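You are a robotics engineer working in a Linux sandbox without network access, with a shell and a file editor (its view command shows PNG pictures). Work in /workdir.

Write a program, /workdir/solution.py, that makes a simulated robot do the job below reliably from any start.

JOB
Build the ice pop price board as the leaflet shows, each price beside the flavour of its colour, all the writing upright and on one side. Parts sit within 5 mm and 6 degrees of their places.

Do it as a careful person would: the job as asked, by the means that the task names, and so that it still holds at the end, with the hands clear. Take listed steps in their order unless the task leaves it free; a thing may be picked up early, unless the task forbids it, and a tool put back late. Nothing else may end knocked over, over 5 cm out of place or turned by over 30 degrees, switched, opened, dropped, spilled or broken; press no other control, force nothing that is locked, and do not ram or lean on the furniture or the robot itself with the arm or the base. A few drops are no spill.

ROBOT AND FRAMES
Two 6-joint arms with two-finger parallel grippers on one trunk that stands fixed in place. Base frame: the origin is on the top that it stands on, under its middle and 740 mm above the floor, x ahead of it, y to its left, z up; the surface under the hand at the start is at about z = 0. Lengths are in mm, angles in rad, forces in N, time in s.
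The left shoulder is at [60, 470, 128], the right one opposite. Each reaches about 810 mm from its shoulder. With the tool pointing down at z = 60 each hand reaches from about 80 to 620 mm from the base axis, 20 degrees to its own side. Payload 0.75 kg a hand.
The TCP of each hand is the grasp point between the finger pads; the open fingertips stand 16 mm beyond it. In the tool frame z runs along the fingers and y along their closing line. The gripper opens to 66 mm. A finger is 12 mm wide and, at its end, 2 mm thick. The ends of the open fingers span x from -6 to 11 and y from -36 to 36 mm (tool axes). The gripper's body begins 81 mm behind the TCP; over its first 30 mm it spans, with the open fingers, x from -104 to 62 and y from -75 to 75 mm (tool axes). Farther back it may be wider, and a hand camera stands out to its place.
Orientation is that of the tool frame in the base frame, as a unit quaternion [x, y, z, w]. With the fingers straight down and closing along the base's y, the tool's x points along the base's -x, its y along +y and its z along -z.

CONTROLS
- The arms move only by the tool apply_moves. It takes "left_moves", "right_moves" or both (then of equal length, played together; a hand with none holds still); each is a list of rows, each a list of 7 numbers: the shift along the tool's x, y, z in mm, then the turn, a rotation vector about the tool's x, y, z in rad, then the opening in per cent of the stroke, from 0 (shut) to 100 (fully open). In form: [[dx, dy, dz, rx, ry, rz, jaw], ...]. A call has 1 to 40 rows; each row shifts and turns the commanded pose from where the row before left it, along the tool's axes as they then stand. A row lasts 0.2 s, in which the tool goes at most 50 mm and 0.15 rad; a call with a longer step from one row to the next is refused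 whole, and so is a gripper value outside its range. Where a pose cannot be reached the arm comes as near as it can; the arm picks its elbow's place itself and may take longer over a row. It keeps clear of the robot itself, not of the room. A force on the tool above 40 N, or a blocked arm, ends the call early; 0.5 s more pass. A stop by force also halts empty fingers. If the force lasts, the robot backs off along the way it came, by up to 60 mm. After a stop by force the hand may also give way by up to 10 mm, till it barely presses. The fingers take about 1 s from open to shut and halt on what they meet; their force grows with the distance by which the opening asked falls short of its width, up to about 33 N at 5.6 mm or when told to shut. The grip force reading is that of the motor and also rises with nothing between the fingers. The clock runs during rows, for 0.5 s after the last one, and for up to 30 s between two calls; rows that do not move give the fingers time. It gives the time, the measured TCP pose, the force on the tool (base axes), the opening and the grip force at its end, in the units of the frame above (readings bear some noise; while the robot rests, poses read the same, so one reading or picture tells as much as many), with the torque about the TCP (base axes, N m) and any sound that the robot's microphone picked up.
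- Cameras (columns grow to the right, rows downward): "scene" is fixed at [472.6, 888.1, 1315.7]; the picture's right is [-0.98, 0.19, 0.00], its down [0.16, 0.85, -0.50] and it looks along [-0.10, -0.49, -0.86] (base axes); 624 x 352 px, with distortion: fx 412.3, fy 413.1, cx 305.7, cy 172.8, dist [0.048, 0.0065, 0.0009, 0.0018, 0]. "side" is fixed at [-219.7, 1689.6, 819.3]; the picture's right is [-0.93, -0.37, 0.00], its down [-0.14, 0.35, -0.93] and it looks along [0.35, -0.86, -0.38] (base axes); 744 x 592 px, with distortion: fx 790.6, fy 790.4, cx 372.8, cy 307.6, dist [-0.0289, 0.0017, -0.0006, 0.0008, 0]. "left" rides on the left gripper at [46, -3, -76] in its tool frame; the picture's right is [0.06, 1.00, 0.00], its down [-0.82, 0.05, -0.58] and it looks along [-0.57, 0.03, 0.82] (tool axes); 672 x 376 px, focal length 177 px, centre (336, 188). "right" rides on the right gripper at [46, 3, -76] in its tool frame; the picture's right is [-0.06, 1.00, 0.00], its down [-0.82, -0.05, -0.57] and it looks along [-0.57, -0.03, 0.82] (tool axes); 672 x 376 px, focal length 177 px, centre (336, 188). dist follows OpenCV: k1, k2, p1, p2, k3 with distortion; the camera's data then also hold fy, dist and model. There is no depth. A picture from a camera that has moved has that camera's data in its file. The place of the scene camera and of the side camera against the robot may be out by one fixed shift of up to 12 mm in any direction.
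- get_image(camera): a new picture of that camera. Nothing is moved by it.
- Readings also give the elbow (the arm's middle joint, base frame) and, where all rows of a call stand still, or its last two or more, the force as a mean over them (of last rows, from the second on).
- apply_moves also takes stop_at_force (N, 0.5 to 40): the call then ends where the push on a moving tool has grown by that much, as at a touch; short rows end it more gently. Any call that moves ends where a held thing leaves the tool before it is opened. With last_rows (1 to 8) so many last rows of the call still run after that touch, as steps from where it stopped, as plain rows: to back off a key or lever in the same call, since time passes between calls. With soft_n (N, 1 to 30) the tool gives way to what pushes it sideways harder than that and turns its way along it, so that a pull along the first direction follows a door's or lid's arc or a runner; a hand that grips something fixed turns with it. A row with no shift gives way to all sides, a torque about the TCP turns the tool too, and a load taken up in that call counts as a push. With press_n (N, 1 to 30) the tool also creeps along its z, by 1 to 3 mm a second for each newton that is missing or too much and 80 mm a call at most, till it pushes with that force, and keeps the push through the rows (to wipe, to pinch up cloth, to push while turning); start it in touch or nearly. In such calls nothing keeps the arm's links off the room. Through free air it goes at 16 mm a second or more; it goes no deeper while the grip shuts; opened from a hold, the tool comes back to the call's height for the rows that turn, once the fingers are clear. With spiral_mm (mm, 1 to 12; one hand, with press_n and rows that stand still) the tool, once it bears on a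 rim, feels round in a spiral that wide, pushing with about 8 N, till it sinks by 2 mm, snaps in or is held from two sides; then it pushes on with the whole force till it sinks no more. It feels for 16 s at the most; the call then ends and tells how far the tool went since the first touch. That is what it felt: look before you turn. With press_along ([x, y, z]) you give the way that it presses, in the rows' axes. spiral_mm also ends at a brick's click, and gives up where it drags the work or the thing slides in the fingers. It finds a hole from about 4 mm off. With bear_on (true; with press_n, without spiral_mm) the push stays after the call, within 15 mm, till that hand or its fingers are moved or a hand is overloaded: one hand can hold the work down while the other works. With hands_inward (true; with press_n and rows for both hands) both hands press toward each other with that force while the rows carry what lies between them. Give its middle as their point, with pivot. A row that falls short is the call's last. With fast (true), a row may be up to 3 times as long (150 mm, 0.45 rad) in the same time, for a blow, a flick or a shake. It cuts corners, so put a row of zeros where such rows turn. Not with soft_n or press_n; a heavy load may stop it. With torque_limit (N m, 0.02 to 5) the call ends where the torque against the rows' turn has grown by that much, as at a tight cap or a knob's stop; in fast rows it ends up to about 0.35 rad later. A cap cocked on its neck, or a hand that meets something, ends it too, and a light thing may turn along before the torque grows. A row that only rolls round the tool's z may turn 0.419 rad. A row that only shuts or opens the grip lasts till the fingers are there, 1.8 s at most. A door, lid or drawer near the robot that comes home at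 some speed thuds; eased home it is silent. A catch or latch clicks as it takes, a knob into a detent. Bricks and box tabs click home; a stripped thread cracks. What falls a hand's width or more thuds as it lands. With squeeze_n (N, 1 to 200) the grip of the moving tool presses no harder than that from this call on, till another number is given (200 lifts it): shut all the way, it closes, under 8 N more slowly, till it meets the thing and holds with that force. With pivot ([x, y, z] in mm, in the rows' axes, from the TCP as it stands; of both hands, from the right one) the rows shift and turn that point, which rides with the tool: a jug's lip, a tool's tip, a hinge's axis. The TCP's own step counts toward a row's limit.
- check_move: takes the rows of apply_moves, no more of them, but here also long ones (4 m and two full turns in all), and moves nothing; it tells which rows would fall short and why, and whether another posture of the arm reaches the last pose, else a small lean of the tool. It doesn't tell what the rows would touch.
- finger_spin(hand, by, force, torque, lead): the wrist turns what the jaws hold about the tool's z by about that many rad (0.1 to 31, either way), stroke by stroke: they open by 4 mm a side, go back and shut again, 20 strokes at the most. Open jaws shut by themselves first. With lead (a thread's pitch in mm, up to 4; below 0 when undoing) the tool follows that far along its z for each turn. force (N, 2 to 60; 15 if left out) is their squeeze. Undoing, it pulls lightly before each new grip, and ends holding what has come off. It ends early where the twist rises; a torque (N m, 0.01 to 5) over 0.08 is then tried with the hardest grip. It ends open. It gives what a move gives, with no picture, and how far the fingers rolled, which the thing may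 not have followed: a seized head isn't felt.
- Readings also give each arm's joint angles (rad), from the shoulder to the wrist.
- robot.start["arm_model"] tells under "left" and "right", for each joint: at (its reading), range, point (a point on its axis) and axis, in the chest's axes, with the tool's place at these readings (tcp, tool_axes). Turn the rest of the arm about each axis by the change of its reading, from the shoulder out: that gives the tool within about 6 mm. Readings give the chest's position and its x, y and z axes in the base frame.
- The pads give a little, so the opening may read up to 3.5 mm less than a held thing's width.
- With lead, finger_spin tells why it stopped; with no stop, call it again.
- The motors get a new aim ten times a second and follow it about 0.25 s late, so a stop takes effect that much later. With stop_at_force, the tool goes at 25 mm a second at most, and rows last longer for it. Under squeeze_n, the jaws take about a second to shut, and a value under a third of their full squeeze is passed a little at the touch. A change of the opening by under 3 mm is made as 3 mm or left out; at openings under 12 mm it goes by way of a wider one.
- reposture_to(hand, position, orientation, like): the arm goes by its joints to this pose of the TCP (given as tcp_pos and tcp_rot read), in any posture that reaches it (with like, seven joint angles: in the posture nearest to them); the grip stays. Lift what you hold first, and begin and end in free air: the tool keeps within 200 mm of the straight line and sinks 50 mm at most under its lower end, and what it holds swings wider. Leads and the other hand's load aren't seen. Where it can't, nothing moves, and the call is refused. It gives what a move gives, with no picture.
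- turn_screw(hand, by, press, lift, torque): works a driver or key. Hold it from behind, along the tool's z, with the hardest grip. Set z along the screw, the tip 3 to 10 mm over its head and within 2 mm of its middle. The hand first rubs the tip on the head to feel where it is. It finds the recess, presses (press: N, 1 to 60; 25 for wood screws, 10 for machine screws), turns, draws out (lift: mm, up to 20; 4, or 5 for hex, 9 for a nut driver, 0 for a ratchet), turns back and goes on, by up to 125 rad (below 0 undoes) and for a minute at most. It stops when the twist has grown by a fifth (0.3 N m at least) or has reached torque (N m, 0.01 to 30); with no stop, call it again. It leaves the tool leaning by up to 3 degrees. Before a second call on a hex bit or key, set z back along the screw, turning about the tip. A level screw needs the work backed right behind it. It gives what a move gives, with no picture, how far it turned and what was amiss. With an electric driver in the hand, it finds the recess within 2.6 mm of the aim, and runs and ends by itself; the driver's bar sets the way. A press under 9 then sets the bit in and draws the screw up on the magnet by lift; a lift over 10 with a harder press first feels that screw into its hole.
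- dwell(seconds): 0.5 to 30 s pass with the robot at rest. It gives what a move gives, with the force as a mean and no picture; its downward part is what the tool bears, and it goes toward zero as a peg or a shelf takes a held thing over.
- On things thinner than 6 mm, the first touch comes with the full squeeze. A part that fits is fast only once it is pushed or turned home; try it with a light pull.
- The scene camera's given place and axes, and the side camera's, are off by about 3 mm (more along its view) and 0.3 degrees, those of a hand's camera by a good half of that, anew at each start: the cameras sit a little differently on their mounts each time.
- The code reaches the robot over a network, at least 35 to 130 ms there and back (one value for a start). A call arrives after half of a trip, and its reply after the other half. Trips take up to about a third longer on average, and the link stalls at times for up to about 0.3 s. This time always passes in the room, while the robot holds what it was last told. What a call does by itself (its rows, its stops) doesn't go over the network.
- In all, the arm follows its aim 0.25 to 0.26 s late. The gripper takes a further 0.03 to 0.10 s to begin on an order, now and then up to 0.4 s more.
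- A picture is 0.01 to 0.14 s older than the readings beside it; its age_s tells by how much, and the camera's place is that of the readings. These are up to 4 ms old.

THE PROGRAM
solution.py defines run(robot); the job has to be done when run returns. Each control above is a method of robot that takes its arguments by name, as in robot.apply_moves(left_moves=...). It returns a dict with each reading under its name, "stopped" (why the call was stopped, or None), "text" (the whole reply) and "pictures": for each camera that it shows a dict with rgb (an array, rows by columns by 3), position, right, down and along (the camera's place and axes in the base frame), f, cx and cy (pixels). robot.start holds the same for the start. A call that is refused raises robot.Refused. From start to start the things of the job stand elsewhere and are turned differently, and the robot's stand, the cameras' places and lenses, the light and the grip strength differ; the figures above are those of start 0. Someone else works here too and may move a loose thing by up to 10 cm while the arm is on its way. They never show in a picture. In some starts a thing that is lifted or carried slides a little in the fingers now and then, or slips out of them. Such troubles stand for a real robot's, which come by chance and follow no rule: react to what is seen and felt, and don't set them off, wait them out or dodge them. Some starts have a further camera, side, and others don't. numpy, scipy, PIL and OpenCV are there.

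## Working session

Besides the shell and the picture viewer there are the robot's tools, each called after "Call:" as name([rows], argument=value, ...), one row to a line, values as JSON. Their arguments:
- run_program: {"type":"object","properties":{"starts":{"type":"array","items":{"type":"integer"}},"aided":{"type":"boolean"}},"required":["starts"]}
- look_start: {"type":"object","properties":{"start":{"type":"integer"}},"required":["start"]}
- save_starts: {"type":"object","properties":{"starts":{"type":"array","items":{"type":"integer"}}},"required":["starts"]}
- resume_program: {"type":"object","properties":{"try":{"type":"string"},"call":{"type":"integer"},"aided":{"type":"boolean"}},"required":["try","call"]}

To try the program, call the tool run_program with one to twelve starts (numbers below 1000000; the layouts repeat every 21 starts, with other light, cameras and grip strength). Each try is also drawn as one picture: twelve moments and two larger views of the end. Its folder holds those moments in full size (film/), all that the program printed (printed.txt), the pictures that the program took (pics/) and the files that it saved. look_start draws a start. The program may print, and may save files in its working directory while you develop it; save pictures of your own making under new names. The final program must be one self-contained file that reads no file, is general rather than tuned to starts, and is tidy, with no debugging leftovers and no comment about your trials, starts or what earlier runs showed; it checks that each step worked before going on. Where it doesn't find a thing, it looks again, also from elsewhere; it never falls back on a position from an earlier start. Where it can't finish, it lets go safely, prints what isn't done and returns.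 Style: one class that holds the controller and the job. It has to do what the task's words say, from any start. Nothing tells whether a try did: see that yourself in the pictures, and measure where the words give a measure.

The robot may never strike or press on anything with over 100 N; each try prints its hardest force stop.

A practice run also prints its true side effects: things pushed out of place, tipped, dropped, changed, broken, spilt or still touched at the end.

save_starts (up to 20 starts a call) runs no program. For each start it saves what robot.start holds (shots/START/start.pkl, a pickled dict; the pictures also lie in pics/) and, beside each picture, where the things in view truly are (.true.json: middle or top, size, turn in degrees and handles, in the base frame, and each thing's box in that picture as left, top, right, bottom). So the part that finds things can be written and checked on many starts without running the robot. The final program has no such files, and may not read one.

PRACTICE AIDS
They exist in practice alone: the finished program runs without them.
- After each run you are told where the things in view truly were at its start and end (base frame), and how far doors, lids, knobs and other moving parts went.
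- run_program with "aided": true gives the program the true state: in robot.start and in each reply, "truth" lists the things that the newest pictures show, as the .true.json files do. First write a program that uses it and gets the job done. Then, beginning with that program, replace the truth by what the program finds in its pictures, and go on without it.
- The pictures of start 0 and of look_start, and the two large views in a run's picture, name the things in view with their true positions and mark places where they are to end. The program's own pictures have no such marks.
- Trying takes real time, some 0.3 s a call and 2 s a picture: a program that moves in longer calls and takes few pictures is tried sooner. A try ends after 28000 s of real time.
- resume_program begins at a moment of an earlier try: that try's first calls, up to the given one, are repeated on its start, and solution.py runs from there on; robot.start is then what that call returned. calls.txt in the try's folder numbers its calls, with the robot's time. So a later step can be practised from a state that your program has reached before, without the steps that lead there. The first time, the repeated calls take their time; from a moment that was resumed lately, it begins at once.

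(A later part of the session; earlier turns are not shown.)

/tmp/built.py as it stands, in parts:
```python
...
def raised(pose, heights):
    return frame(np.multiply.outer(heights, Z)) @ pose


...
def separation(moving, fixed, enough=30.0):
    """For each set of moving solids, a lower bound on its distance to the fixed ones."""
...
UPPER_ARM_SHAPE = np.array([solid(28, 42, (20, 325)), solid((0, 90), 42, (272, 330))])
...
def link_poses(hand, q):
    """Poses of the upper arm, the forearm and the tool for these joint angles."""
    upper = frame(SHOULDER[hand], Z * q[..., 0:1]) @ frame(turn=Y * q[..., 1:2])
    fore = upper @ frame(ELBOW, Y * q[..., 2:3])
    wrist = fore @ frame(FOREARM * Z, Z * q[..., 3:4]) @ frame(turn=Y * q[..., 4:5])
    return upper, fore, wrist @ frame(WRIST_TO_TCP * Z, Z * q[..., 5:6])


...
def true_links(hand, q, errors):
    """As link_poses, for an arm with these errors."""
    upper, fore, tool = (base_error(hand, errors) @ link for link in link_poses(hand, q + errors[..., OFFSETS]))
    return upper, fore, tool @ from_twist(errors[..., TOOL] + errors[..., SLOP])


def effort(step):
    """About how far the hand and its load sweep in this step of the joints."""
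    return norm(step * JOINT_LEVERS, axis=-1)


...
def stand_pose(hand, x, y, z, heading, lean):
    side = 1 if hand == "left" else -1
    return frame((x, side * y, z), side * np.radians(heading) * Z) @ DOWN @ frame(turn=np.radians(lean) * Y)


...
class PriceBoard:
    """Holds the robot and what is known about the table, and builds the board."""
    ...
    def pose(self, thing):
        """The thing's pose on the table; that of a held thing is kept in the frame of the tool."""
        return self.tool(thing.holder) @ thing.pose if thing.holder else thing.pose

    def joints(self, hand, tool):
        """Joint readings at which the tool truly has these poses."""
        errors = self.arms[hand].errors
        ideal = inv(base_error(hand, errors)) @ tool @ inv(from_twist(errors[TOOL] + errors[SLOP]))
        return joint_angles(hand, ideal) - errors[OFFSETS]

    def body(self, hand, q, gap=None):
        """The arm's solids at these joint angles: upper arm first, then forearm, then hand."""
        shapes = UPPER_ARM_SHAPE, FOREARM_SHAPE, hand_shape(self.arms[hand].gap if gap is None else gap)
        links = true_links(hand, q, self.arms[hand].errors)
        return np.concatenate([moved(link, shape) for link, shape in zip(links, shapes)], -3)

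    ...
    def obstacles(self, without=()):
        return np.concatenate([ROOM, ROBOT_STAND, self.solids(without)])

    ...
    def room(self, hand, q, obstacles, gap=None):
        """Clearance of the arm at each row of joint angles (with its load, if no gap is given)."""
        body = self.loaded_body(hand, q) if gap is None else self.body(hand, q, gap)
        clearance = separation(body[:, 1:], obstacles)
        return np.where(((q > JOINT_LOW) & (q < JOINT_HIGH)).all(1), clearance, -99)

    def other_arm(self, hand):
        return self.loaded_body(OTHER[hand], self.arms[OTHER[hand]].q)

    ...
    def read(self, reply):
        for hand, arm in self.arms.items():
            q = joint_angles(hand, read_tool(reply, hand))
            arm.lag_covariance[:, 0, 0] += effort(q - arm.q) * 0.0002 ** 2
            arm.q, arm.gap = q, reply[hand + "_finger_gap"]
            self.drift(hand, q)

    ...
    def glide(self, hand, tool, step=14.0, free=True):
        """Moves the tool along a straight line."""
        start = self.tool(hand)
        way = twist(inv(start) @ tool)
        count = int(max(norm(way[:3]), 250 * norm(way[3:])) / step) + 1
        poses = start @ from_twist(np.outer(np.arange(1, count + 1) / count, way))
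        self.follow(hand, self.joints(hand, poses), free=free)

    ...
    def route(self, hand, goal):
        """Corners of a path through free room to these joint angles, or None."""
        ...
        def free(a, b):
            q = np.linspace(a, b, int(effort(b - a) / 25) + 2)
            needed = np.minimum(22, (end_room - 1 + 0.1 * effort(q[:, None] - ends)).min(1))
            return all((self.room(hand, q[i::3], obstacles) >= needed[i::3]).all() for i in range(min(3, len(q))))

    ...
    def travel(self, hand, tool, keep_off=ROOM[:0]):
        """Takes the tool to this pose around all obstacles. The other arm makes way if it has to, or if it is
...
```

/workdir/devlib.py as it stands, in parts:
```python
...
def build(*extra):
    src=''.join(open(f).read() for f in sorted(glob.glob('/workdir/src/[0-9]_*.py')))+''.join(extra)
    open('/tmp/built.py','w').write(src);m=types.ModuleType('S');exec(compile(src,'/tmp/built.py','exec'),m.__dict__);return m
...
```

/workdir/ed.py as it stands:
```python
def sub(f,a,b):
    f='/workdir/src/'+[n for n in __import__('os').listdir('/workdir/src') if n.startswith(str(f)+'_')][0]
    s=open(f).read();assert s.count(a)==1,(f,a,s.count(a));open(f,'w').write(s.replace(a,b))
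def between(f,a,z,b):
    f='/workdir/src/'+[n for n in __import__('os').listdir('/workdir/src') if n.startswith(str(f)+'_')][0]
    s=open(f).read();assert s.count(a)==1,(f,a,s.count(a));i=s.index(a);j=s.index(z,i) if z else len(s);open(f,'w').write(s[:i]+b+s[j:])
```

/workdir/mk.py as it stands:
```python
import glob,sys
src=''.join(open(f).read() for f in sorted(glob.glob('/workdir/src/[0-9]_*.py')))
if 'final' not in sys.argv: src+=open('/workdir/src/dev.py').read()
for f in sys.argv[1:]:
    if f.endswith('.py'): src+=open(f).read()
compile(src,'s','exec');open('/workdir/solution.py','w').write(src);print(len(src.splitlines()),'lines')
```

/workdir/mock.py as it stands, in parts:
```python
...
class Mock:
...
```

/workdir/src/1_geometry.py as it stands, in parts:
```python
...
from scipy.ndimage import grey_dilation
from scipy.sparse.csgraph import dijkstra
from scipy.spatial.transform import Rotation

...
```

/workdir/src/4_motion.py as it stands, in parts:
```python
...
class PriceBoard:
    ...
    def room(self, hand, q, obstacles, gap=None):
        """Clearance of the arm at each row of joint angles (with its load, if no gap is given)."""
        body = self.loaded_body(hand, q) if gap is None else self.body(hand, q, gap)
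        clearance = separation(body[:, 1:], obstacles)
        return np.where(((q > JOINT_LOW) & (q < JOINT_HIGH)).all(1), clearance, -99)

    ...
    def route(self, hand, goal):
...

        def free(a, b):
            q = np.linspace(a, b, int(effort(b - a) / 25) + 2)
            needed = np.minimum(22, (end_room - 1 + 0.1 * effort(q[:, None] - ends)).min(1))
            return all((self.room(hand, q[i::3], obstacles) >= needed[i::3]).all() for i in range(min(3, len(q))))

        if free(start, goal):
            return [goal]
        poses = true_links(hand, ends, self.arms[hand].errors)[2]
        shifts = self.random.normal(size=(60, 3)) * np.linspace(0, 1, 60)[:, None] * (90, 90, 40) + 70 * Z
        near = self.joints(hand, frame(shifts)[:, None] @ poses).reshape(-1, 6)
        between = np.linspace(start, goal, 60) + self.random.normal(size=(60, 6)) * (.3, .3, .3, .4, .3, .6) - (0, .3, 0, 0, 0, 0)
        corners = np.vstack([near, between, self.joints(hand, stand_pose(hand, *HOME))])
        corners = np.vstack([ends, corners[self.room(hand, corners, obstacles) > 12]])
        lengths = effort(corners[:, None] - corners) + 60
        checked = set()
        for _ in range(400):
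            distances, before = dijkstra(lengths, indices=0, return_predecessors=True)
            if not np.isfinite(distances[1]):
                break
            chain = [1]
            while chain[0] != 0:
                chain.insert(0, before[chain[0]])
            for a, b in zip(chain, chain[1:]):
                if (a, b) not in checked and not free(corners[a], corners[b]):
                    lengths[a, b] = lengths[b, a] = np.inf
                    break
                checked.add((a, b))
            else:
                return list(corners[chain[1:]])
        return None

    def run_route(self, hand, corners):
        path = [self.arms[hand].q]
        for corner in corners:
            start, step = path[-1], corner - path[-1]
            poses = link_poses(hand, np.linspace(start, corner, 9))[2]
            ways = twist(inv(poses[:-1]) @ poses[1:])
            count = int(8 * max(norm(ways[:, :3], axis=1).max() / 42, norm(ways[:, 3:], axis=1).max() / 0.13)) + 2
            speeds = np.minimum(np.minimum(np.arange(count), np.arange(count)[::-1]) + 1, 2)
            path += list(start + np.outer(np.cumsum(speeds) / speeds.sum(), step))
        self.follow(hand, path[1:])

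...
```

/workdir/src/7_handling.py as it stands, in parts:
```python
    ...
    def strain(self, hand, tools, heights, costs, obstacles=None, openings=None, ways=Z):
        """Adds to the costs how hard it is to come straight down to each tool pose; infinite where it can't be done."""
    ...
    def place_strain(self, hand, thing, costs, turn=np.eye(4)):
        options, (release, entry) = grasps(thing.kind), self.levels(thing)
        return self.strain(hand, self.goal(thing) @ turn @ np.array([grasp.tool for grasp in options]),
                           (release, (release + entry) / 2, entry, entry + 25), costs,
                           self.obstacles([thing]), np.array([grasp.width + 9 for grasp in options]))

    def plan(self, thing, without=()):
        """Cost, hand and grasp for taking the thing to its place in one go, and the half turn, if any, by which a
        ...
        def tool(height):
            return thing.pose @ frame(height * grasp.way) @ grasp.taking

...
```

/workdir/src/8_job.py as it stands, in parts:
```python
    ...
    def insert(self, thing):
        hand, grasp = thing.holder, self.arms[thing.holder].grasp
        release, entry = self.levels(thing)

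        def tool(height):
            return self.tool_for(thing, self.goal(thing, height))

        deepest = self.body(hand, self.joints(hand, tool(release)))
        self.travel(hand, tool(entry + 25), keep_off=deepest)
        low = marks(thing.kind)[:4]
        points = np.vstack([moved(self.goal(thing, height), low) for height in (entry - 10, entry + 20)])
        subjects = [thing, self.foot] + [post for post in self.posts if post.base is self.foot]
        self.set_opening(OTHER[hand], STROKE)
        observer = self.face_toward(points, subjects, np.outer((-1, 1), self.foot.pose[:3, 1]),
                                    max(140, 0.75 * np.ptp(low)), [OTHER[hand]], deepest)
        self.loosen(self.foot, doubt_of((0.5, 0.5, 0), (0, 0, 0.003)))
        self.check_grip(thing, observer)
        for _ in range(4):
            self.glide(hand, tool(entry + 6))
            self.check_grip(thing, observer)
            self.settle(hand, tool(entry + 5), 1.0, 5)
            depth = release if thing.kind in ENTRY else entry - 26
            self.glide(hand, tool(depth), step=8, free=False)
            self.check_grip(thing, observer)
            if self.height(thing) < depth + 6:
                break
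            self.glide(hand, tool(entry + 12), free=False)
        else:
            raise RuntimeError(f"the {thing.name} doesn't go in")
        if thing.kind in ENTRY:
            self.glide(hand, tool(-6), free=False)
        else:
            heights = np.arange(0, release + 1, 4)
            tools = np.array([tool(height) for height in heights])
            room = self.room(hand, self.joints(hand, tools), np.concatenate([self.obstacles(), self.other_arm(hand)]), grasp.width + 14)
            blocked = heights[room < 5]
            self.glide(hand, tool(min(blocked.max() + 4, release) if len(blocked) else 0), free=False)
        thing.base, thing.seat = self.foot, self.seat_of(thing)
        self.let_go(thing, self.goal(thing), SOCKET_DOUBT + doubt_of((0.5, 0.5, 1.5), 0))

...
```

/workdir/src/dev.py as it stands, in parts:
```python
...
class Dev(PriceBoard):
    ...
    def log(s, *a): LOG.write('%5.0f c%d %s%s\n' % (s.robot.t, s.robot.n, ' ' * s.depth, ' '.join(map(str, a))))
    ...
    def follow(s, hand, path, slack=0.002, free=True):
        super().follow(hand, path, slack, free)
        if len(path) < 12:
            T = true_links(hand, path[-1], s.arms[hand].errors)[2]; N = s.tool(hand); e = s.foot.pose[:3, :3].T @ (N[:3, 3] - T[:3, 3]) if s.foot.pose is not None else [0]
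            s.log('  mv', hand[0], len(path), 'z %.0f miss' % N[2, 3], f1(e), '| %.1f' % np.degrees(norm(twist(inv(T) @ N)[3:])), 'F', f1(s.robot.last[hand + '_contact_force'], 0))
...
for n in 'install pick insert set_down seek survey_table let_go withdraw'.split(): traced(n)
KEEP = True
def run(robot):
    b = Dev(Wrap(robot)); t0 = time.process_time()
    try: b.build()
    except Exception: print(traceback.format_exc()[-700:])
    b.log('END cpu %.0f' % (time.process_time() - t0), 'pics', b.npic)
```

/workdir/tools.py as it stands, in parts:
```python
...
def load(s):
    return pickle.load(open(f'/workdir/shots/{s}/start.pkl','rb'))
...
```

```bash
cd /workdir && grep faces runs/008_start5/log.txt | cut -c11-90; sed -n '/INSTALL/,$p' runs/008_start5/log.txt | cut -c1-140 | sed 's/  */ /g' | awk 'NR<36 || NR>100' | head -130
```

```text
faces green slat {1: (1.14, 0.021), -1: (0.75, 0.307)} 198.1 68.1 0.0 | -0.0 0.0
faces green tile {-1: (1.04, 0.306)} 403.2 -311.4 -0.0 | 0.0 -0.0 -55.7
faces brown slat {-1: (0.79, 0.42)} 402.4 204.6 -0.0 | 0.0 -0.1 -99.5
faces brown tile {1: (0.79, 0.028), -1: (1.04, 0.424)} 114.0 -189.3 0.0 | -0.0 0
faces yellow slat {-1: (1.09, 0.475)} 180.9 291.3 0.0 | 0.0 0.0 88.3
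faces yellow tile {-1: (0.77, 0.307), 1: (0.39, 0.015)} 206.2 -116.6 -0.0 | -0.0
faces pink slat {-1: (0.53, 0.098)} 491.7 187.8 -0.0 | 0.0 -0.1 -73.4
faces pink tile {-1: (1.08, 0.233)} 197.8 -523.0 0.0 | -0.0 0.0 89.0
faces white slat {-1: (0.76, 0.658), 1: (0.51, 0.014)} 301.2 226.4 -0.0 | 0.1 -0
faces white tile {-1: (0.57, 0.256)} 396.9 -438.7 -0.0 | 0.0 -0.0 -93.1
faces headboard {1: (0.37, 0.02), -1: (0.45, 0.325)} 563.8 -186.1 -0.0 | 0.1 -0.
 197 c90 INSTALL post 1
 197 c90 PICK right post 1 0.0 0.0 138.0 | -127.3 -127.3 -0.0 lean 0 open 42
 204 c93 pic 43 right ok 8 bad
 206 c94 mv r 2 z 204 miss 0.3 0.6 -5.5 | 0.8 F 5 4 2
 207 c95 mv r 1 z 206 miss -0.5 -0.3 -3.1 | 0.3 F 1 0 -1
 208 c96 mv r 1 z 208 miss 1.2 0.9 -1.2 | 0.3 F 0 0 -2
 208 c97 mv r 1 z 208 miss -0.7 -0.1 -1.2 | 0.3 F 0 -0 -2
 210 c98 mv r 3 z 175 miss -0.2 -0.1 -0.4 | 0.2 F 6 3 1
 214 c100 mv r 8 z 277 miss -0.5 -0.7 2.9 | 0.5 F -6 -4 -5
 214 c100 INSERT post 1
 223 c102 mv l 10 z 102 miss 0.9 -0.1 -3.1 | 0.5 F -2 5 0
 223 c103 pic 44 left ok 7 bad HELD 0.75/12 d 0.0 1.1 1.3 | 0.3 -0.0 0.0
 223 c104 pic 45 right ok 4 bad HELD 0.91/77 d 0.4 -0.4 -1.1 | -0.2 -0.4 0.0
 223 c104 grip 0.5 0.0 1.4 | 0.6 0.5 0.0 gap 25.0 to goal 2.0 3.3 -0.0 | 0.2 -1.0 -0.1 h 57.1
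 225 c105 mv r 2 z 212 miss -0.0 -0.9 -0.5 | 0.3 F 4 4 1
 225 c106 pic 46 left ok 7 bad HELD 1.00/28 d -0.0 0.6 0.1 | 0.3 0.0 0.0
 225 c107 pic 47 right ok 4 bad HELD 0.95/73 d 0.0 -0.7 -0.4 | -0.2 -0.0 0.1
 225 c107 grip 0.5 0.0 1.4 | 0.6 0.5 0.1 gap 25.0 to goal 0.7 -0.7 -0.0 | 0.1 -0.3 0.1 h 35.3
 227 c108 mv r 5 z 178 miss 0.3 0.5 0.9 | 0.5 F 2 3 6
 227 c109 pic 48 left ok 7 bad HELD 0.97/21 d 0.6 1.0 -0.4 | 0.5 -0.1 -0.1
 227 c110 pic 49 right ok 7 bad HELD 0.98/67 d -0.0 -0.8 -0.2 | -0.4 -0.0 0.0
 227 c110 grip 0.6 0.0 1.2 | 0.7 0.6 0.1 gap 25.0 to goal -0.2 0.1 0.0 | -0.1 0.3 -0.3 h 0.6
 228 c111 mv r 1 z 177 miss 0.8 0.7 6.4 | 1.3 F 2 2 9
 228 c111 LET_GO post 1 
 232 c113 mv r 10 z 315 miss 0.8 -0.9 4.7 | 0.8 F -3 -3 -4
 235 c114 mv l 7 z 112 miss 0.4 -1.6 -6.1 | 0.7 F 1 -6 -1
 235 c115 pic 50 left ok 9 bad
 235 c115 SEAT post 1 0.4 0.4 1.0 | -0.3 0.4 -0.5
 235 c115 INSTALL post 2
 235 c115 PICK right post 2 0.0 0.0 138.0 | 0.0 165.0 0.0 lean 0 open 40
 239 c117 pic 51 right ok 7 bad
 241 c118 mv r 3 z 203 miss 0.4 -1.9 -5.9 | 0.8 F 6 3 2
 242 c119 mv r 1 z 210 miss 0.9 -0.6 0.1 | 0.3 F -1 -0 -2
 243 c120 mv r 3 z 173 miss 0.1 -0.8 -2.0 | 0.3 F 5 3 2
 247 c122 mv r 8 z 278 miss 1.2 -0.1 4.5 | 0.7 F -6 -5 -4
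 331 c181 pic 68 left ok 5 bad HELD 0.96/19 d -1.1 0.1 1.0 | 0.0 0.3 0.0
 331 c182 pic 69 right ok 3 bad HELD 0.91/39 d -0.2 -0.1 -0.8 | -0.2 0.0 0.2
 331 c182 grip 1.7 -0.0 0.5 | 0.2 0.2 0.1 gap 16.9 to goal -1.3 -0.5 0.0 | -0.2 0.6 0.4 h 202.3
 332 c183 mv r 2 z 246 miss 0.8 0.7 -3.8 | 0.8 F 1 2 -2
 332 c184 pic 70 left ok 5 bad HELD 1.00/46 d -0.3 -0.3 0.3 | -0.0 -0.1 -0.0
 332 c185 pic 71 right ok 4 bad HELD 0.96/39 d -0.2 -0.1 -0.4 | -0.2 0.1 0.0
 332 c185 grip 2.0 -0.1 0.5 | 0.4 0.2 0.0 gap 16.9 to goal 1.2 0.1 0.0 | -0.6 -0.9 -0.3 h 178.1
 334 c186 mv r 1 z 246 miss -0.7 1.3 -2.6 | 0.6 F 2 4 1
 334 c187 mv r 1 z 250 miss -1.3 0.2 0.8 | 0.3 F 4 4 2
 335 c188 mv r 1 z 249 miss 0.1 -0.8 -0.2 | 0.3 F 2 2 -1
 337 c189 mv r 4 z 218 miss -1.1 -2.2 -0.1 | 0.4 F 4 5 1
 337 c190 pic 72 left ok 5 bad HELD 1.00/31 d -0.1 0.2 0.3 | 0.1 0.0 0.0
 337 c191 pic 73 right ok 4 bad HELD 1.00/38 d -0.1 -0.0 -0.5 | -0.1 0.1 -0.0
 337 c191 grip 2.1 -0.0 0.5 | 0.3 0.2 0.1 gap 16.9 to goal -1.3 -2.1 0.0 | -0.1 0.2 0.2 h 149.8
 339 c192 mv r 3 z 178 miss -0.7 -0.1 2.2 | 0.5 F 0 0 1
 339 c192 LET_GO green slat 
 !! call 193 None thud
 343 c194 mv r 10 z 314 miss 0.2 0.5 4.3 | 0.7 F -3 -4 -2
 345 c195 mv l 5 z 139 miss 0.1 -0.5 1.0 | 0.5 F -1 4 -0
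 345 c196 pic 74 left ok 9 bad
 345 c196 SEAT green slat 0.2 0.0 -0.5 | 0.4 0.1 0.5
 345 c196 INSTALL green tile
 345 c196 PICK right green tile 0.0 0.0 22.0 | 0.0 180.0 0.0 lean 0 open 34
 353 c199 pic 75 right ok 5 bad
 354 c200 mv r 2 z 57 miss -0.5 1.3 1.4 | 0.4 F 1 -0 1
 355 c201 mv r 1 z 57 miss -0.3 0.5 1.2 | 0.3 F 0 0 0
 357 c202 mv r 3 z 23 miss 1.6 -0.1 1.1 | 0.3 F -0 1 1
 360 c204 mv r 8 z 121 miss 1.2 -1.3 -0.9 | 0.3 F -0 0 -2
 360 c204 INSERT green tile
 364 c205 mv r 10 z 264 miss -0.1 0.2 0.4 | 0.1 F -3 -3 -2
 365 c206 mv l 5 z 202 miss 1.1 -0.4 -1.2 | 0.6 F -1 6 -1
 365 c207 pic 76 left ok 6 bad foot:0.59/21/1 HELD 1.00/30 d 0.0 1.0 1.8 | -0.2 -0.1 0.0
 365 c208 pic 77 right ok 8 bad HELD 0.89/101 d 0.5 -0.1 -1.3 | 0.3 -0.1 0.2
 365 c208 grip -0.8 -0.0 0.4 | 0.2 -0.1 0.2 gap 16.9 to goal -0.5 0.2 0.0 | 0.1 -0.4 0.2 h 202.5
 367 c209 mv r 2 z 242 miss 0.7 1.2 -1.8 | 0.4 F 4 4 2
 367 c210 pic 78 left ok 7 bad HELD 1.00/23 d -0.2 0.2 -0.1 | 0.0 0.5 0.0
 367 c211 pic 79 right ok 8 bad HELD 0.93/99 d 0.4 -0.1 -0.4 | -0.1 -0.3 0.1
 367 c211 grip -0.6 -0.0 0.2 | 0.2 -0.4 0.3 gap 16.9 to goal 0.7 1.1 0.0 | -0.0 -0.1 0.1 h 179.7
 368 c212 mv r 1 z 242 miss 0.7 0.8 -1.2 | 0.2 F -0 -1 -3
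 369 c213 mv r 1 z 242 miss 0.7 0.8 -1.2 | 0.2 F -0 -0 -1
 370 c214 mv r 1 z 243 miss 0.1 0.5 0.0 | 0.1 F -0 -1 -3
 372 c215 mv r 4 z 214 miss -0.0 0.0 1.4 | 0.2 F 2 3 0
 372 c216 pic 80 left ok 6 bad foot:0.59/21/0 HELD 0.98/28 d -0.2 0.1 -0.1 | -0.0 0.0 0.0
 372 c217 pic 81 right ok 8 bad HELD 0.84/86 d 0.2 0.0 -0.2 | 0.0 -0.2 0.0
 372 c217 grip -0.6 -0.0 0.2 | 0.2 -0.2 0.3 gap 16.9 to goal -0.2 0.3 -0.0 | 0.2 0.0 0.1 h 151.2
 374 c218 mv r 3 z 175 miss 0.2 -0.1 0.9 | 0.3 F -0 0 1
 374 c218 LET_GO green tile 
 378 c220 mv r 10 z 311 miss -1.7 1.1 1.2 | 0.2 F -4 -4 -3
 379 c221 mv l 4 z 136 miss 0.2 -0.1 -0.1 | 0.5 F 0 4 1
 379 c222 pic 82 left ok 6 bad
 379 c222 SEAT green tile 0.1 0.3 -0.2 | -1.1 0.1 0.2
 379 c222 INSTALL brown slat
 379 c222 PICK left brown slat 0.0 0.0 29.0 | 0.0 150.0 0.0 lean 0 open 34
 388 c224 TROUBLE no free way for the left arm
 388 c224 WITHDRAW
 388 c224 PICK left brown slat 0.0 0.0 29.0 | 0.0 150.0 0.0 lean 0 open 34
 388 c224 TROUBLE no free way for the left arm
 388 c224 WITHDRAW
 388 c224 PICK left brown slat 0.0 0.0 29.0 | 0.0 150.0 0.0 lean 0 open 34
 388 c224 TROUBLE no free way for the left arm
 388 c224 WITHDRAW
 405 c225 END cpu 58 pics 82
```

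```bash
cd /workdir && cat >> devlib.py <<'E'
def restore(S,run,n):
    from mock import Mock
    d=glob.glob(f'/workdir/runs/{run}')[0];D=pickle.load(open(d+'/s%03d.pkl'%n,'rb'));st=D['state']
    rob=Mock(S,int(d.split('start')[1])%21%20);b=S.PriceBoard(rob);b.unknown=S.CLUTTER;b.covariance=st['cov'].astype(float)+1e-9*np.eye(len(st['cov']))
    T=lambda i:None if i is None else b.things[i]
    for t,x in zip(b.things,st['things']):vars(t).update(x);t.base=T(x['base'])
    for h,a in b.arms.items():vars(a).update(st['arms'][h]);a.load=T(st['arms'][h]['load']);rob.q[h]=a.q.copy();rob.cmd[h]=S.link_poses(h,a.aim)[2];rob.gap[h]=a.gap
    b.posts=[T(i) for i in st['posts']];b.by={t.name:t for t in b.things};b.hand=D['hand']
    rgb=cv2.imdecode(D['png'],1);a=b.arms[b.hand];C=S.link_poses(b.hand,D['q'][b.hand])[2]@a.mount
    pic=dict(rgb=rgb,right=C[:3,0],down=C[:3,1],along=C[:3,2],position=C[:3,3],f=D['focal'],cx=D['centre'][0]+.5,cy=D['centre'][1]+.5)
    rob.get_image=lambda camera:dict(pictures={camera:pic});b.rgb=rgb
    return b
E
cat > t3.py <<'E'
from devlib import *
S=build();b=restore(S,'008_start5',82);t=b.by['brown slat'];c,h,g,_=b.plan(t)
b.arms['left'].gap=34;b.arms['right'].q=b.joints('right',S.stand_pose('right',*S.HOME))
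goal=b.joints(h,S.raised(t.pose@g.taking,60));print(b.arms[h].q,goal)
ob=np.concatenate([b.obstacles(),b.other_arm(h),b.unknown]);print(b.room(h,np.array([b.arms[h].q,goal]),ob))
print(b.room(h,b.joints(h,S.raised(t.pose@g.taking,np.arange(60,200,15.))),ob),b.room(h,b.joints(h,S.raised(b.tool(h),np.arange(0,200,15.))),ob))
print([b.route(h,goal) is not None for i in range(4)],b.route(h,b.joints(h,S.stand_pose(h,*S.HOME))))
print(b.leaflet.pose[:3,3],b.tool(h))
E
python t3.py
```

```text
[-1.49  0.78  0.98  0.99  1.05 -1.32] [-0.41  0.24  1.83 -0.64  1.04  1.52]
[30. 30.]
[30. 30. 30. 30. 30. 30. 30. 30. 30. 30.] [ 30.  30.  30.  30.  30.  30.  30.  30.  30. -99. -99. -99. -99. -99.]
[False, False, False, True] [array([-1.49,  0.63,  1.03,  0.94,  1.1 , -1.21]), array([-0.39, -0.49,  1.74, -0.04,  1.94,  0.02])]
[680.95 273.64   0.03] [[  -0.35    0.57    0.75  235.14]
 [   0.43    0.8    -0.41 -159.42]
 [  -0.83    0.18   -0.53  136.48]
 [   0.      0.      0.      1.  ]]
```

```bash
cd /workdir && python - <<'E'
from ed import *
between(4,'        def free(a, b):','    def run_route','''        def free(a, b):
            q = np.linspace(a, b, int(effort(b - a) / 25) + 2)
            needed = np.minimum(22, (end_room - 1 + 0.1 * effort(q[:, None] - ends)).min(1))
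            return all((self.room(hand, q[i::3], obstacles) >= needed[i::3]).all() for i in range(min(3, len(q))))

        # Two trees of free ways grow from the ends until they meet; each entry is the way to its last corner.
        trees, way = ([[start]], [[goal]]), [start, goal] if free(start, goal) else None
        for turn in range(0 if way else 1200):
            own, other = trees[turn % 2], trees[1 - turn % 2]
            aim = ends[turn % 2] + self.random.random() ** 2 * (ends[1 - turn % 2] - ends[turn % 2])
            aim += (self.random.normal(size=6) * (.3, .3, .3, .3, .3, .4) - (0, .5, 0, 0, 0, 0)) * min(0.6 + turn / 100, 2)
            branch = min(own, key=lambda branch: effort(branch[-1] - aim))
            corner = branch[-1] + (aim - branch[-1]) * min(1, self.random.uniform(40, 400) / effort(aim - branch[-1]))
            if free(branch[-1], corner):
                own.append(branch + [corner])
                nearest = min(other, key=lambda branch: effort(branch[-1] - corner))
                if free(corner, nearest[-1]):
                    way = (own[-1] + nearest[::-1])[::1 - 2 * (turn % 2)]
                    break
        if way is None:
            return None
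        for _ in range(12 if len(way) > 2 else 0):
            first, last = sorted(self.random.choice(len(way) - 1, 2, replace=False))
            cut = [way[index] + self.random.random() * (way[index + 1] - way[index]) for index in (first, last)]
            if free(*cut):
                way = way[:first + 1] + cut + way[last + 1:]
        corners, index = [], 0
        while index < len(way) - 1:
            index = next(later for later in range(len(way) - 1, index, -1) if later == index + 1 or free(way[index], way[later]))
            corners.append(way[index])
        return corners

''')
sub(1,'from scipy.sparse.csgraph import dijkstra\n','')
sub(4,'''        clearance = separation(body[:, 1:], obstacles)
''','''        upper = inv(true_links(hand, q, self.arms[hand].errors)[0])[:, None]
        folded = body[:, 4:] @ np.swapaxes(upper[..., :3, :3], -1, -2) + upper[..., None, :3, 3]
        clearance = np.minimum(separation(body[:, 1:], obstacles), separation(folded, UPPER_ARM_SHAPE))
''')
sub(7,'''        return self.strain(hand, self.goal(thing) @ turn @ np.array([grasp.tool for grasp in options]),
                           (release, (release + entry) / 2, entry, entry + 25), costs,
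                           self.obstacles([thing]), np.array([grasp.width + 9 for grasp in options]))
''','''        tools = self.goal(thing) @ turn @ np.array([grasp.tool for grasp in options])
        room = self.obstacles([thing]), np.array([grasp.width + 9 for grasp in options])
        costs = self.strain(hand, tools, (release, (release + entry) / 2, entry, entry + 25), costs, *room)
        for depth in (20, 40) if release else ():
            costs += np.isinf(self.strain(hand, tools, [max(0, release - depth)], costs, *room))
        return costs
''')
between(8,'        deepest = self.body','        low = marks','''        def lowest(obstacles):
            heights = np.arange(0, release + 1, 4)
            room = self.room(hand, self.joints(hand, np.array([tool(height) for height in heights])), obstacles, grasp.width + 14)
            return min(max(heights[room < 5], default=-4) + 4, release)

        deepest = self.body(hand, self.joints(hand, tool(lowest(self.obstacles()))))
        self.travel(hand, tool(entry + 25), keep_off=deepest)
''')
between(8,'            heights = np.arange(0, release + 1, 4)\n            tools','        thing.base, thing.seat','''            self.glide(hand, tool(lowest(np.concatenate([self.obstacles(), self.other_arm(hand)]))), free=False)
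''')
sub(8,'self.glide(hand, tool(entry + 6))','self.glide(hand, tool(entry + 9))')
s=open('src/dev.py').read()
s=s.replace("        super().follow(hand, path, slack, free)\n","        a = s.arms[hand]; rec = dict(hand=hand, q0=a.q.copy(), aim0=a.aim.copy(), path=np.array(path), lag=a.lag.copy(), free=free, load=a.load and a.load.kind, slack=slack)\n        super().follow(hand, path, slack, free); MOVES.append({**rec, 'q': a.q.copy(), 'aim': a.aim.copy()})\n")
s=s.replace("KEEP = True","KEEP = True; MOVES = []").replace("    b.log('END","    pickle.dump(MOVES, open('moves.pkl', 'wb')); b.log('END")
open('src/dev.py','w').write(s)
E
cat >> t3.py <<'E'
import time
for i in range(5):
    t0=time.time();r=b.route(h,goal);print(len(r),S.effort(np.diff([b.arms[h].q]+r,axis=0)).round(),round(time.time()-t0,2))
E
python t3.py | tail -5; python mk.py
```

```text
3 [309. 525. 223.] 0.06
5 [ 20. 265.  70. 425.  78.] 0.08
3 [295. 218. 373.] 0.13
3 [250. 604. 180.] 0.06
4 [205. 108. 263. 288.] 0.06
1569 lines
```

Call:
run_program(starts=[5,0,1,14])

```text
start 5: the program ran to its end; ended at 707 s after 432 calls; force stops 0; side effects: none; picture: runs/009_start5/film.png
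truly, at the start (base frame, mm): price board foot middle [334.0, -68.0, 20.0], turned -85.0 degrees; grooved post middle [462.0, -70.0, 110.0], turned -90.0 degrees; grooved post middle [463.0, -140.0, 110.0], turned -90.0 degrees; grooved post middle [463.0, -210.0, 110.0], turned -90.0 degrees; coconut slat middle [294.0, 226.0, 16.0], turned -123.0 degrees; white price tile middle [397.0, -431.0, 16.0], turned -93.0 degrees; strawberry slat middle [484.0, 192.0, 16.0], turned -73.0 degrees; pink price tile middle [202.0, -518.0, 16.0], turned 89.0 degrees; mango slat middle [173.0, 291.0, 16.0], turned 89.0 degrees; yellow price tile middle [204.0, -115.0, 16.0], turned 127.0 degrees; chocolate slat middle [395.0, 208.0, 16.0], turned -99.0 degrees; brown price tile middle [113.0, -189.0, 16.0], turned -60.0 degrees; lime slat middle [193.0, 69.0, 16.0], turned -74.0 degrees; green price tile middle [402.0, -305.0, 16.0], turned -55.0 degrees; headboard middle [561.0, -178.0, 39.0], turned -102.0 degrees; post block middle [463.0, -140.0, 19.0], turned -90.0 degrees
truly, at the end (base frame, mm): price board foot middle [334.0, -68.0, 20.0], turned -85.0 degrees; grooved post middle [323.0, 63.0, 113.0], turned -84.0 degrees; grooved post middle [345.0, -199.0, 113.0], turned -85.0 degrees; grooved post middle [338.0, -113.0, 113.0], turned 95.0 degrees; coconut slat middle [294.0, 226.0, 16.0], turned -123.0 degrees; white price tile middle [397.0, -431.0, 16.0], turned -93.0 degrees; strawberry slat middle [330.0, -26.0, 152.0], turned -85.0 degrees; pink price tile middle [201.0, -519.0, 16.0], turned 89.0 degrees; mango slat middle [331.0, -24.0, 120.0], turned -85.0 degrees; yellow price tile middle [342.0, -157.0, 120.0], turned -85.0 degrees; chocolate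 slat middle [331.0, -24.0, 88.0], turned -85.0 degrees; brown price tile middle [341.0, -156.0, 88.0], turned -86.0 degrees; lime slat middle [330.0, -25.0, 56.0], turned -85.0 degrees; green price tile middle [341.0, -156.0, 56.0], turned -86.0 degrees; headboard middle [561.0, -178.0, 39.0], turned -102.0 degrees; post block middle [463.0, -140.0, 19.0], turned -90.0 degrees
stopped in row 28 (left hand): the arm was blocked (hand on the other arm); the commanded pose is now the measured one
the fingers didn't close on the pink tile as they should
the fingers didn't close on the pink tile as they should
the fingers didn't close on the pink tile as they should
not done from the pink tile on

start 0: the program ran to its end; ended at 285 s after 137 calls; force stops 0; side effects: none; picture: runs/009_start0/film.png
truly, at the start (base frame, mm): price board foot middle [321.0, 64.0, 20.0], turned -90.0 degrees; grooved post middle [486.0, 122.0, 110.0], turned -82.0 degrees; grooved post middle [496.0, 53.0, 110.0], turned -82.0 degrees; grooved post middle [506.0, -16.0, 110.0], turned -82.0 degrees; coconut slat middle [336.0, 335.0, 16.0], turned -84.0 degrees; white price tile middle [238.0, -347.0, 16.0], turned -115.0 degrees; strawberry slat middle [480.0, 329.0, 16.0], turned 74.0 degrees; pink price tile middle [74.0, -193.0, 16.0], turned 162.0 degrees; mango slat middle [46.0, 194.0, 16.0], turned 102.0 degrees; yellow price tile middle [395.0, -281.0, 16.0], turned 60.0 degrees; chocolate slat middle [407.0, 383.0, 16.0], turned 86.0 degrees; brown price tile middle [529.0, -168.0, 16.0], turned -41.0 degrees; lime slat middle [173.0, 257.0, 16.0], turned -137.0 degrees; green price tile middle [154.0, -251.0, 16.0], turned 20.0 degrees;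 headboard middle [328.0, -143.0, 39.0], turned 180.0 degrees; post block middle [496.0, 53.0, 19.0], turned -82.0 degrees
truly, at the end (base frame, mm): price board foot middle [321.0, 64.0, 20.0], turned -90.0 degrees; grooved post middle [486.0, 122.0, 110.0], turned -82.0 degrees; grooved post middle [496.0, 53.0, 110.0], turned -82.0 degrees; grooved post middle [506.0, -16.0, 110.0], turned -82.0 degrees; coconut slat middle [336.0, 335.0, 16.0], turned -84.0 degrees; white price tile middle [238.0, -347.0, 16.0], turned -115.0 degrees; strawberry slat middle [480.0, 329.0, 16.0], turned 74.0 degrees; pink price tile middle [74.0, -193.0, 16.0], turned 162.0 degrees; mango slat middle [46.0, 194.0, 16.0], turned 102.0 degrees; yellow price tile middle [395.0, -281.0, 16.0], turned 60.0 degrees; chocolate slat middle [407.0, 383.0, 16.0], turned 86.0 degrees; brown price tile middle [529.0, -168.0, 16.0], turned -41.0 degrees; lime slat middle [173.0, 257.0, 16.0], turned -137.0 degrees; green price tile middle [154.0, -251.0, 16.0], turned 20.0 degrees; headboard middle [328.0, -143.0, 39.0], turned 180.0 degrees; yellow enamel tin middle [718.0, -530.0, 38.0], turned -90.0 degrees
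Traceback (most recent call last):
  File "solution.py", line 1567, in run
    try: b.build()
         ~~~~~~~^^
  File "solution.py", line 1484, in build
    self.locate(thing)
    ~~~~~~~~~~~^^^^^^^
  File "solution.py", line 1165, in locate
    self.seek(thing)
    ~~~~~~~~~^^^^^^^
  File "solution.py", line 1559, in f
    try: return inner(s, *a, **k)
                ~~~~~^^^^^^^^^^^^
  File "solution.py", line 1158, in seek
    raise RuntimeError(f"the {thing.name} is nowhere to be seen")
RuntimeError: the green tile is nowhere to be seen

start 1: the program ran to its end; ended at 966 s after 546 calls; force stops 0; side effects: none; picture: runs/009_start1/film.png
truly, at the start (base frame, mm): price board foot middle [300.0, 42.0, 20.0], turned -90.0 degrees; grooved post middle [526.0, 102.0, 110.0], turned -115.0 degrees; grooved post middle [496.0, 39.0, 110.0], turned -115.0 degrees; grooved post middle [466.0, -24.0, 110.0], turned -115.0 degrees; coconut slat middle [306.0, 372.0, 16.0], turned -81.0 degrees; white price tile middle [306.0, -348.0, 16.0], turned 99.0 degrees; strawberry slat middle [477.0, 292.0, 16.0], turned -92.0 degrees; pink price tile middle [95.0, -204.0, 16.0], turned 101.0 degrees; mango slat middle [230.0, 392.0, 16.0], turned 89.0 degrees; yellow price tile middle [572.0, -329.0, 16.0], turned 109.0 degrees; chocolate slat middle [397.0, 322.0, 16.0], turned 95.0 degrees; brown price tile middle [172.0, -150.0, 16.0], turned 85.0 degrees; lime slat middle [63.0, 135.0, 16.0], turned 77.0 degrees; green price tile middle [363.0, -234.0, 16.0], turned -153.0 degrees; headboard middle [454.0, -275.0, 39.0], turned -87.0 degrees; post block middle [496.0, 39.0, 19.0], turned -115.0 degrees
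truly, at the end (base frame, mm): price board foot middle [300.0, 42.0, 20.0], turned -90.0 degrees; grooved post middle [299.0, -3.0, 113.0], turned -90.0 degrees; grooved post middle [300.0, 173.0, 113.0], turned -90.0 degrees; grooved post middle [299.0, -89.0, 113.0], turned -90.0 degrees; coconut slat middle [299.0, 86.0, 184.0], turned -90.0 degrees; white price tile middle [299.0, -45.0, 184.0], turned -90.0 degrees; strawberry slat middle [299.0, 86.0, 152.0], turned -90.0 degrees; pink price tile middle [300.0, -45.0, 152.0], turned -90.0 degrees; mango slat middle [299.0, 85.0, 120.0], turned -90.0 degrees; yellow price tile middle [300.0, -47.0, 120.0], turned -90.0 degrees; chocolate slat middle [300.0, 85.0, 88.0], turned -90.0 degrees; brown price tile middle [299.0, -45.0, 88.0], turned -90.0 degrees; lime slat middle [300.0, 85.0, 56.0], turned -90.0 degrees; green price tile middle [299.0, -47.0, 56.0], turned -90.0 degrees; headboard middle [300.0, 42.0, 241.0], turned -90.0 degrees
no free way for the left arm
the white slat has slipped out of the left hand

start 14: the program ran to its end; ended at 598 s after 270 calls; force stops 0; side effects: none; picture: runs/009_start14/film.png
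truly, at the start (base frame, mm): price board foot middle [301.0, -64.0, 20.0], turned 100.0 degrees; grooved post middle [490.0, -13.0, 110.0], turned -101.0 degrees; grooved post middle [477.0, -82.0, 110.0], turned -101.0 degrees; grooved post middle [465.0, -151.0, 110.0], turned -101.0 degrees; coconut slat middle [141.0, 269.0, 16.0], turned -61.0 degrees; white price tile middle [130.0, -193.0, 16.0], turned -117.0 degrees; strawberry slat middle [432.0, 172.0, 16.0], turned 90.0 degrees; pink price tile middle [179.0, -374.0, 16.0], turned -61.0 degrees; mango slat middle [238.0, 237.0, 16.0], turned -90.0 degrees; yellow price tile middle [270.0, -516.0, 16.0], turned 174.0 degrees; chocolate slat middle [433.0, 382.0, 16.0], turned -41.0 degrees; brown price tile middle [281.0, -325.0, 16.0], turned 44.0 degrees; lime slat middle [95.0, 44.0, 16.0], turned 105.0 degrees; green price tile middle [290.0, -423.0, 16.0], turned -1.0 degrees; headboard middle [552.0, -319.0, 39.0], turned -15.0 degrees; post block middle [477.0, -82.0, 19.0], turned -101.0 degrees
truly, at the end (base frame, mm): price board foot middle [301.0, -64.0, 20.0], turned 100.0 degrees; grooved post middle [490.0, -13.0, 110.0], turned -101.0 degrees; grooved post middle [477.0, -82.0, 110.0], turned -101.0 degrees; grooved post middle [367.0, -138.0, 52.0], turned -102.0 degrees; coconut slat middle [69.0, 247.0, 16.0], turned -58.0 degrees; white price tile middle [130.0, -193.0, 16.0], turned -117.0 degrees; strawberry slat middle [432.0, 172.0, 16.0], turned 90.0 degrees; pink price tile middle [179.0, -374.0, 16.0], turned -61.0 degrees; mango slat middle [238.0, 237.0, 16.0], turned -90.0 degrees; yellow price tile middle [270.0, -516.0, 16.0], turned 174.0 degrees; chocolate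 slat middle [433.0, 382.0, 16.0], turned -41.0 degrees; brown price tile middle [281.0, -325.0, 16.0], turned 44.0 degrees; lime slat middle [95.0, 44.0, 16.0], turned 105.0 degrees; green price tile middle [290.0, -423.0, 16.0], turned -1.0 degrees; headboard middle [552.0, -319.0, 39.0], turned -15.0 degrees
the post 1 has slipped out of the right hand
the post 1 is nowhere to be seen
the post 1 is nowhere to be seen
not done from the post 1 on
```

```bash
cd /workdir; L(){ cut -c1-150 | sed 's/  */ /g'; }; echo == 5; grep -n -B7 -A5 'blocked' runs/009_start5/log.txt | L | head -24; grep -A9 'PICK right pink' runs/009_start5/log.txt | L | head -11; echo == 0; head -16 runs/009_start0/log.txt | L; echo == 14;  grep -B4 -A14 'slipped' runs/009_start14/log.txt | L | head -24
```

```text
== 5
236- 425 c253 INSTALL brown tile
237- 425 c253 PICK right brown tile 0.0 0.0 22.0 | 180.0 0.0 0.0 lean 0 open 34
238- 434 c256 pic 92 right ok 2 bad foot:0.58/11/14
239- 436 c257 mv r 3 z 55 miss 0.2 0.0 -1.3 | 0.1 F 1 1 2
240- 437 c258 mv r 3 z 22 miss 0.2 -0.2 0.0 | 0.2 F -0 0 2
241- 441 c260 mv r 8 z 123 miss 0.9 0.6 0.6 | 0.3 F 1 -0 -2
242- 441 c260 INSERT brown tile
243: !! call 263 stopped in row 28 (left hand): the arm was blocked (hand on the other arm); the commanded pose is now the measured one None
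244: 452 c263 TROUBLE stopped in row 28 (left hand): the arm was blocked (hand on the other arm); the commanded pose is now the measured one
245- 452 c263 WITHDRAW
246- 453 c264 mv l 3 z 255 miss -0.6 1.3 -5.0 | 1.6 F -1 4 -8
247- 453 c264 INSERT brown tile
248- 459 c266 mv r 2 z 276 miss 12.3 -0.7 12.9 | 2.1 F 1 1 1
249- 464 c268 pic 93 left ok 8 bad HELD 0.96/27 d -0.0 0.2 2.3 | 0.0 0.1 -0.1
 626 c378 PICK right pink tile -11.0 0.0 29.0 | -179.3 -0.0 15.7 lean 0 open 34
 635 c381 pic 128 right ok 1 bad
 636 c382 mv r 3 z 69 miss 9.2 16.5 5.7 | 2.1 F 2 -1 0
 638 c383 mv r 1 z 67 miss 8.7 13.2 4.4 | 2.0 F 2 -1 0
 639 c384 mv r 1 z 67 miss 8.8 9.6 3.9 | 1.9 F 2 -1 1
 640 c385 mv r 1 z 67 miss 7.6 7.5 3.7 | 1.7 F 2 -1 0
 640 c386 mv r 3 z 52 miss 8.5 9.8 23.2 | 3.3 F 0 -0 2
 642 c387 mv r 1 z 52 miss 8.5 9.8 23.1 | 3.3 F 1 -1 2
 644 c389 TROUBLE the fingers didn't close on the pink tile as they should
 644 c389 WITHDRAW
--
== 0
 2 c2 SURVEY_TABLE
 4 c3 mv l 8 z 320 miss 0.0 | 0.1 F 0 -1 1
 7 c4 mv r 10 z 317 miss 0.0 | 0.2 F 1 0 1
 9 c5 mv l 7 z 294 miss 0.0 | 1.0 F -3 3 -2
 11 c7 mv l 4 z 289 miss 0.0 | 0.3 F 2 -2 2
 13 c9 mv l 6 z 309 miss 0.0 | 0.2 F -2 4 -2
 15 c11 mv l 5 z 333 miss 0.0 | 0.5 F 3 -1 2
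 20 c15 mv l 5 z 300 miss 0.0 | 0.4 F -1 3 -2
 22 c17 mv l 6 z 312 miss 0.0 | 0.2 F 2 -1 2
 28 c21 mv l 5 z 289 miss 0.0 | 0.2 F 0 -1 1
 31 c23 mv l 10 z 312 miss 0.0 | 0.8 F -1 2 -1
 43 c28 mv r 7 z 293 miss 0.0 | 0.9 F -2 -4 -2
 45 c30 mv r 4 z 292 miss 0.0 | 0.2 F 2 2 1
 47 c32 mv r 6 z 310 miss 0.0 | 0.3 F -1 -2 -2
 49 c34 mv r 5 z 331 miss 0.0 | 0.1 F 1 2 2
 55 c38 mv r 5 z 301 miss 0.0 | 0.3 F -2 -3 -3
== 14
 235 c109 mv r 1 z 206 miss -0.2 0.2 -2.8 | 0.7 F 2 2 1
 236 c110 mv r 1 z 210 miss -0.1 -0.8 0.8 | 0.1 F 4 4 1
 238 c111 mv r 3 z 176 miss -0.5 -1.3 1.2 | 0.3 F 5 4 1
 !! call 113 stopped in row 7 (right hand): the held thing left the tool; the commanded pose is now the measured one None
 241 c113 TROUBLE the post 1 has slipped out of the right hand
 241 c113 WITHDRAW
 241 c113 SEEK post 1
 244 c114 mv r 9 z 189 miss -0.2 0.7 6.0 | 1.0 F -6 0 -1
 244 c115 pic 51 right ok 6 bad bt:0.59/15/1
 252 c117 pic 52 right ok 3 bad p2:0.42/14/0
 256 c119 pic 53 left ok 5 bad
 262 c121 pic 54 right ok 1 bad foot:0.44/39/6
 262 c121 SURVEY_TABLE
 274 c124 mv l 7 z 296 miss -1.2 -3.3 -4.1 | 0.6 F -2 3 -3
 276 c126 mv l 4 z 288 miss -0.5 -1.2 -1.9 | 0.5 F 3 -3 3
 278 c128 mv l 6 z 311 miss 0.5 1.3 0.9 | 0.3 F -2 3 -2
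 280 c130 mv l 5 z 330 miss 0.8 2.0 -0.1 | 0.5 F 0 -2 2
 285 c134 mv l 5 z 299 miss -0.0 -1.2 -0.6 | 0.4 F -2 4 -2
 287 c136 mv l 5 z 310 miss -0.9 2.2 -0.3 | 0.2 F 1 -2 1
```

```bash
cd /workdir && L(){ cut -c1-150 | sed 's/  */ /g'; }; echo == 1; grep -E 'TROUBLE|!!|SEEK|SEAT|SET_DOWN|END' runs/009_start1/log.txt | L; grep -B6 -A12 'slipped' runs/009_start1/log.txt | L | head -22
```

```text
== 1
 254 c122 SEAT post 3 -0.3 0.3 0.2 | 0.1 -0.0 -0.1
 325 c156 SEAT post 1 0.3 -0.8 1.0 | 0.2 0.0 -0.3
 334 c158 TROUBLE no free way for the left arm
 388 c200 SEAT post 2 -0.4 0.6 1.8 | -0.3 0.2 0.5
 452 c238 SEAT green slat -1.6 0.4 -0.1 | 0.4 0.2 0.6
 !! call 263 None thud
 492 c266 SEAT green tile 0.6 0.4 -2.8 | -0.4 0.1 0.0
 544 c298 SEAT brown slat -0.2 -0.3 -0.3 | -0.6 0.2 0.2
 588 c324 SEAT brown tile 0.7 0.5 -0.8 | 0.2 -0.1 0.1
 632 c349 SEAT yellow slat -0.7 0.8 -1.5 | 0.5 0.3 -0.6
 681 c377 SEAT yellow tile 0.5 -0.9 -0.2 | 0.3 -0.2 -0.1
 729 c405 SEAT pink slat -1.2 -0.7 -0.4 | -0.0 -0.7 0.8
 776 c435 SEAT pink tile -0.3 0.4 -0.5 | 1.3 -0.3 0.9
 !! call 443 stopped in row 6 (left hand): the held thing left the tool; the commanded pose is now the measured one None
 793 c443 TROUBLE the white slat has slipped out of the left hand
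 793 c443 SEEK white slat
 866 c481 SEAT white slat -1.7 1.3 0.4 | 0.9 -0.5 0.4
 919 c516 SEAT white tile -0.2 0.1 -0.3 | -0.7 0.4 -0.7
 957 c544 SEAT headboard -0.1 -0.2 0.3 | -0.5 0.1 0.3
 966 c546 END cpu 112 pics 178
 776 c435 PICK left white slat 0.0 0.0 29.0 | 0.0 170.0 0.0 lean 0 open 34
 786 c438 pic 144 left ok 3 bad
 787 c439 mv l 2 z 64 miss -2.1 1.8 1.1 | 0.5 F 1 0 1
 788 c440 mv l 1 z 63 miss -0.5 -0.9 -0.5 | 0.1 F 1 1 2
 790 c441 mv l 3 z 29 miss 1.6 -0.2 0.4 | 0.4 F 0 0 1
 !! call 443 stopped in row 6 (left hand): the held thing left the tool; the commanded pose is now the measured one None
 793 c443 TROUBLE the white slat has slipped out of the left hand
 793 c443 WITHDRAW
 793 c443 SEEK white slat
 797 c445 pic 145 left ok 0 bad foot:0.53/39/3
 805 c447 pic 146 left ok 0 bad
 812 c449 pic 147 left ok 1 bad
 816 c451 pic 148 left ok 0 bad
 821 c453 pic 149 left ok 3 bad
 824 c454 mv l 11 z 94 miss -0.8 1.4 0.8 | 0.7 F 2 -2 1
 824 c455 pic 150 left ok 2 bad foot:0.76/43/33
 824 c455 faces white slat {-1: (1.12, 0.591)} 309.2 377.0 -0.0 | 0.1 -0.0 -84.7
 824 c455 PICK left white slat 0.0 0.0 29.0 | 0.0 170.0 0.0 lean 0 open 34
 832 c458 pic 151 left ok 3 bad
```

```bash
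cd /workdir && L(){ cut -c1-170 | sed 's/  */ /g'; }; grep -v ' mv ' runs/009_start0/log.txt | L | head -24; sed -n '260,264p' runs/009_start5/calls.txt | cut -c1-260; ls runs/009_start5/film | head -20; ls runs/009_start0/pics | head -5; grep -E 'SEAT|pic' runs/009_start14/log.txt | tail -22 | L | head -12
```

```text
 2 c2 SURVEY_TABLE
 109 c52 pic 23 left ok 3 bad
 109 c52 faces green slat {-1: (1.02, 0.353)} 178.2 263.2 0.0 | -0.0 -0.0 -137.7
 112 c54 pic 24 right ok 0 bad gt:0.31/68/9
 116 c56 pic 25 right ok 0 bad foot:0.52/51/2 gt:0.14/71/4
 116 c56 SEEK green tile
 120 c58 pic 26 right ok 0 bad foot:0.06/10/0 pt:0.15/33/0
 124 c60 pic 27 right ok 0 bad foot:0.44/25/4 pt:0.23/64/2
 126 c62 pic 28 right ok 0 bad foot:0.46/23/3 pt:0.11/26/1
 128 c64 pic 29 right ok 0 bad foot:0.50/14/12 pt:0.00/31/0
 133 c66 pic 30 right ok 0 bad gt:0.43/67/14
 136 c68 pic 31 right ok 0 bad pt:0.05/40/0 gt:0.27/69/6
 136 c68 SURVEY_TABLE
 224 c118 pic 54 right ok 1 bad pb:0.26/65/2 head:0.33/29/0 p3:0.12/21/2 ps:0.07/34/1 p1:0.15/43/2
 228 c120 pic 55 left ok 0 bad
 236 c122 pic 56 right ok 0 bad
 242 c124 pic 57 left ok 1 bad
 248 c126 pic 58 left ok 1 bad
 260 c129 pic 59 left ok 2 bad
 269 c131 pic 60 right ok 0 bad
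 273 c133 pic 61 right ok 0 bad pb:0.00/18/0
 282 c135 pic 62 left ok 2 bad foot:0.55/29/3
 285 c137 pic 63 right ok 0 bad
 285 c137 TROUBLE the green tile is nowhere to be seen
260 440.9 s apply_moves
261 444.3 s apply_moves
262 445.7 s apply_moves
263 451.9 s apply_moves
264 453.3 s apply_moves
00_0s.png
01_25s.png
02_53s.png
03_107s.png
04_142s.png
05_180s.png
06_247s.png
07_309s.png
08_389s.png
09_483s.png
10_603s.png
11_707s.png
000_left.json
000_left.png
000_right.json
000_right.png
000_scene.json
 368 c178 pic 80 right ok 2 bad
 377 c180 pic 81 left ok 0 bad
 382 c182 pic 82 left ok 2 bad
 394 c184 pic 83 left ok 0 bad
 397 c186 pic 84 right ok 1 bad
 405 c188 pic 85 left ok 1 bad
 410 c190 pic 86 right ok 1 bad
 419 c192 pic 87 right ok 4 bad
 429 c195 pic 88 right ok 5 bad
 432 c197 pic 89 right ok 5 bad
 440 c199 pic 90 right ok 3 bad
 518 c249 pic 113 left ok 0 bad
```

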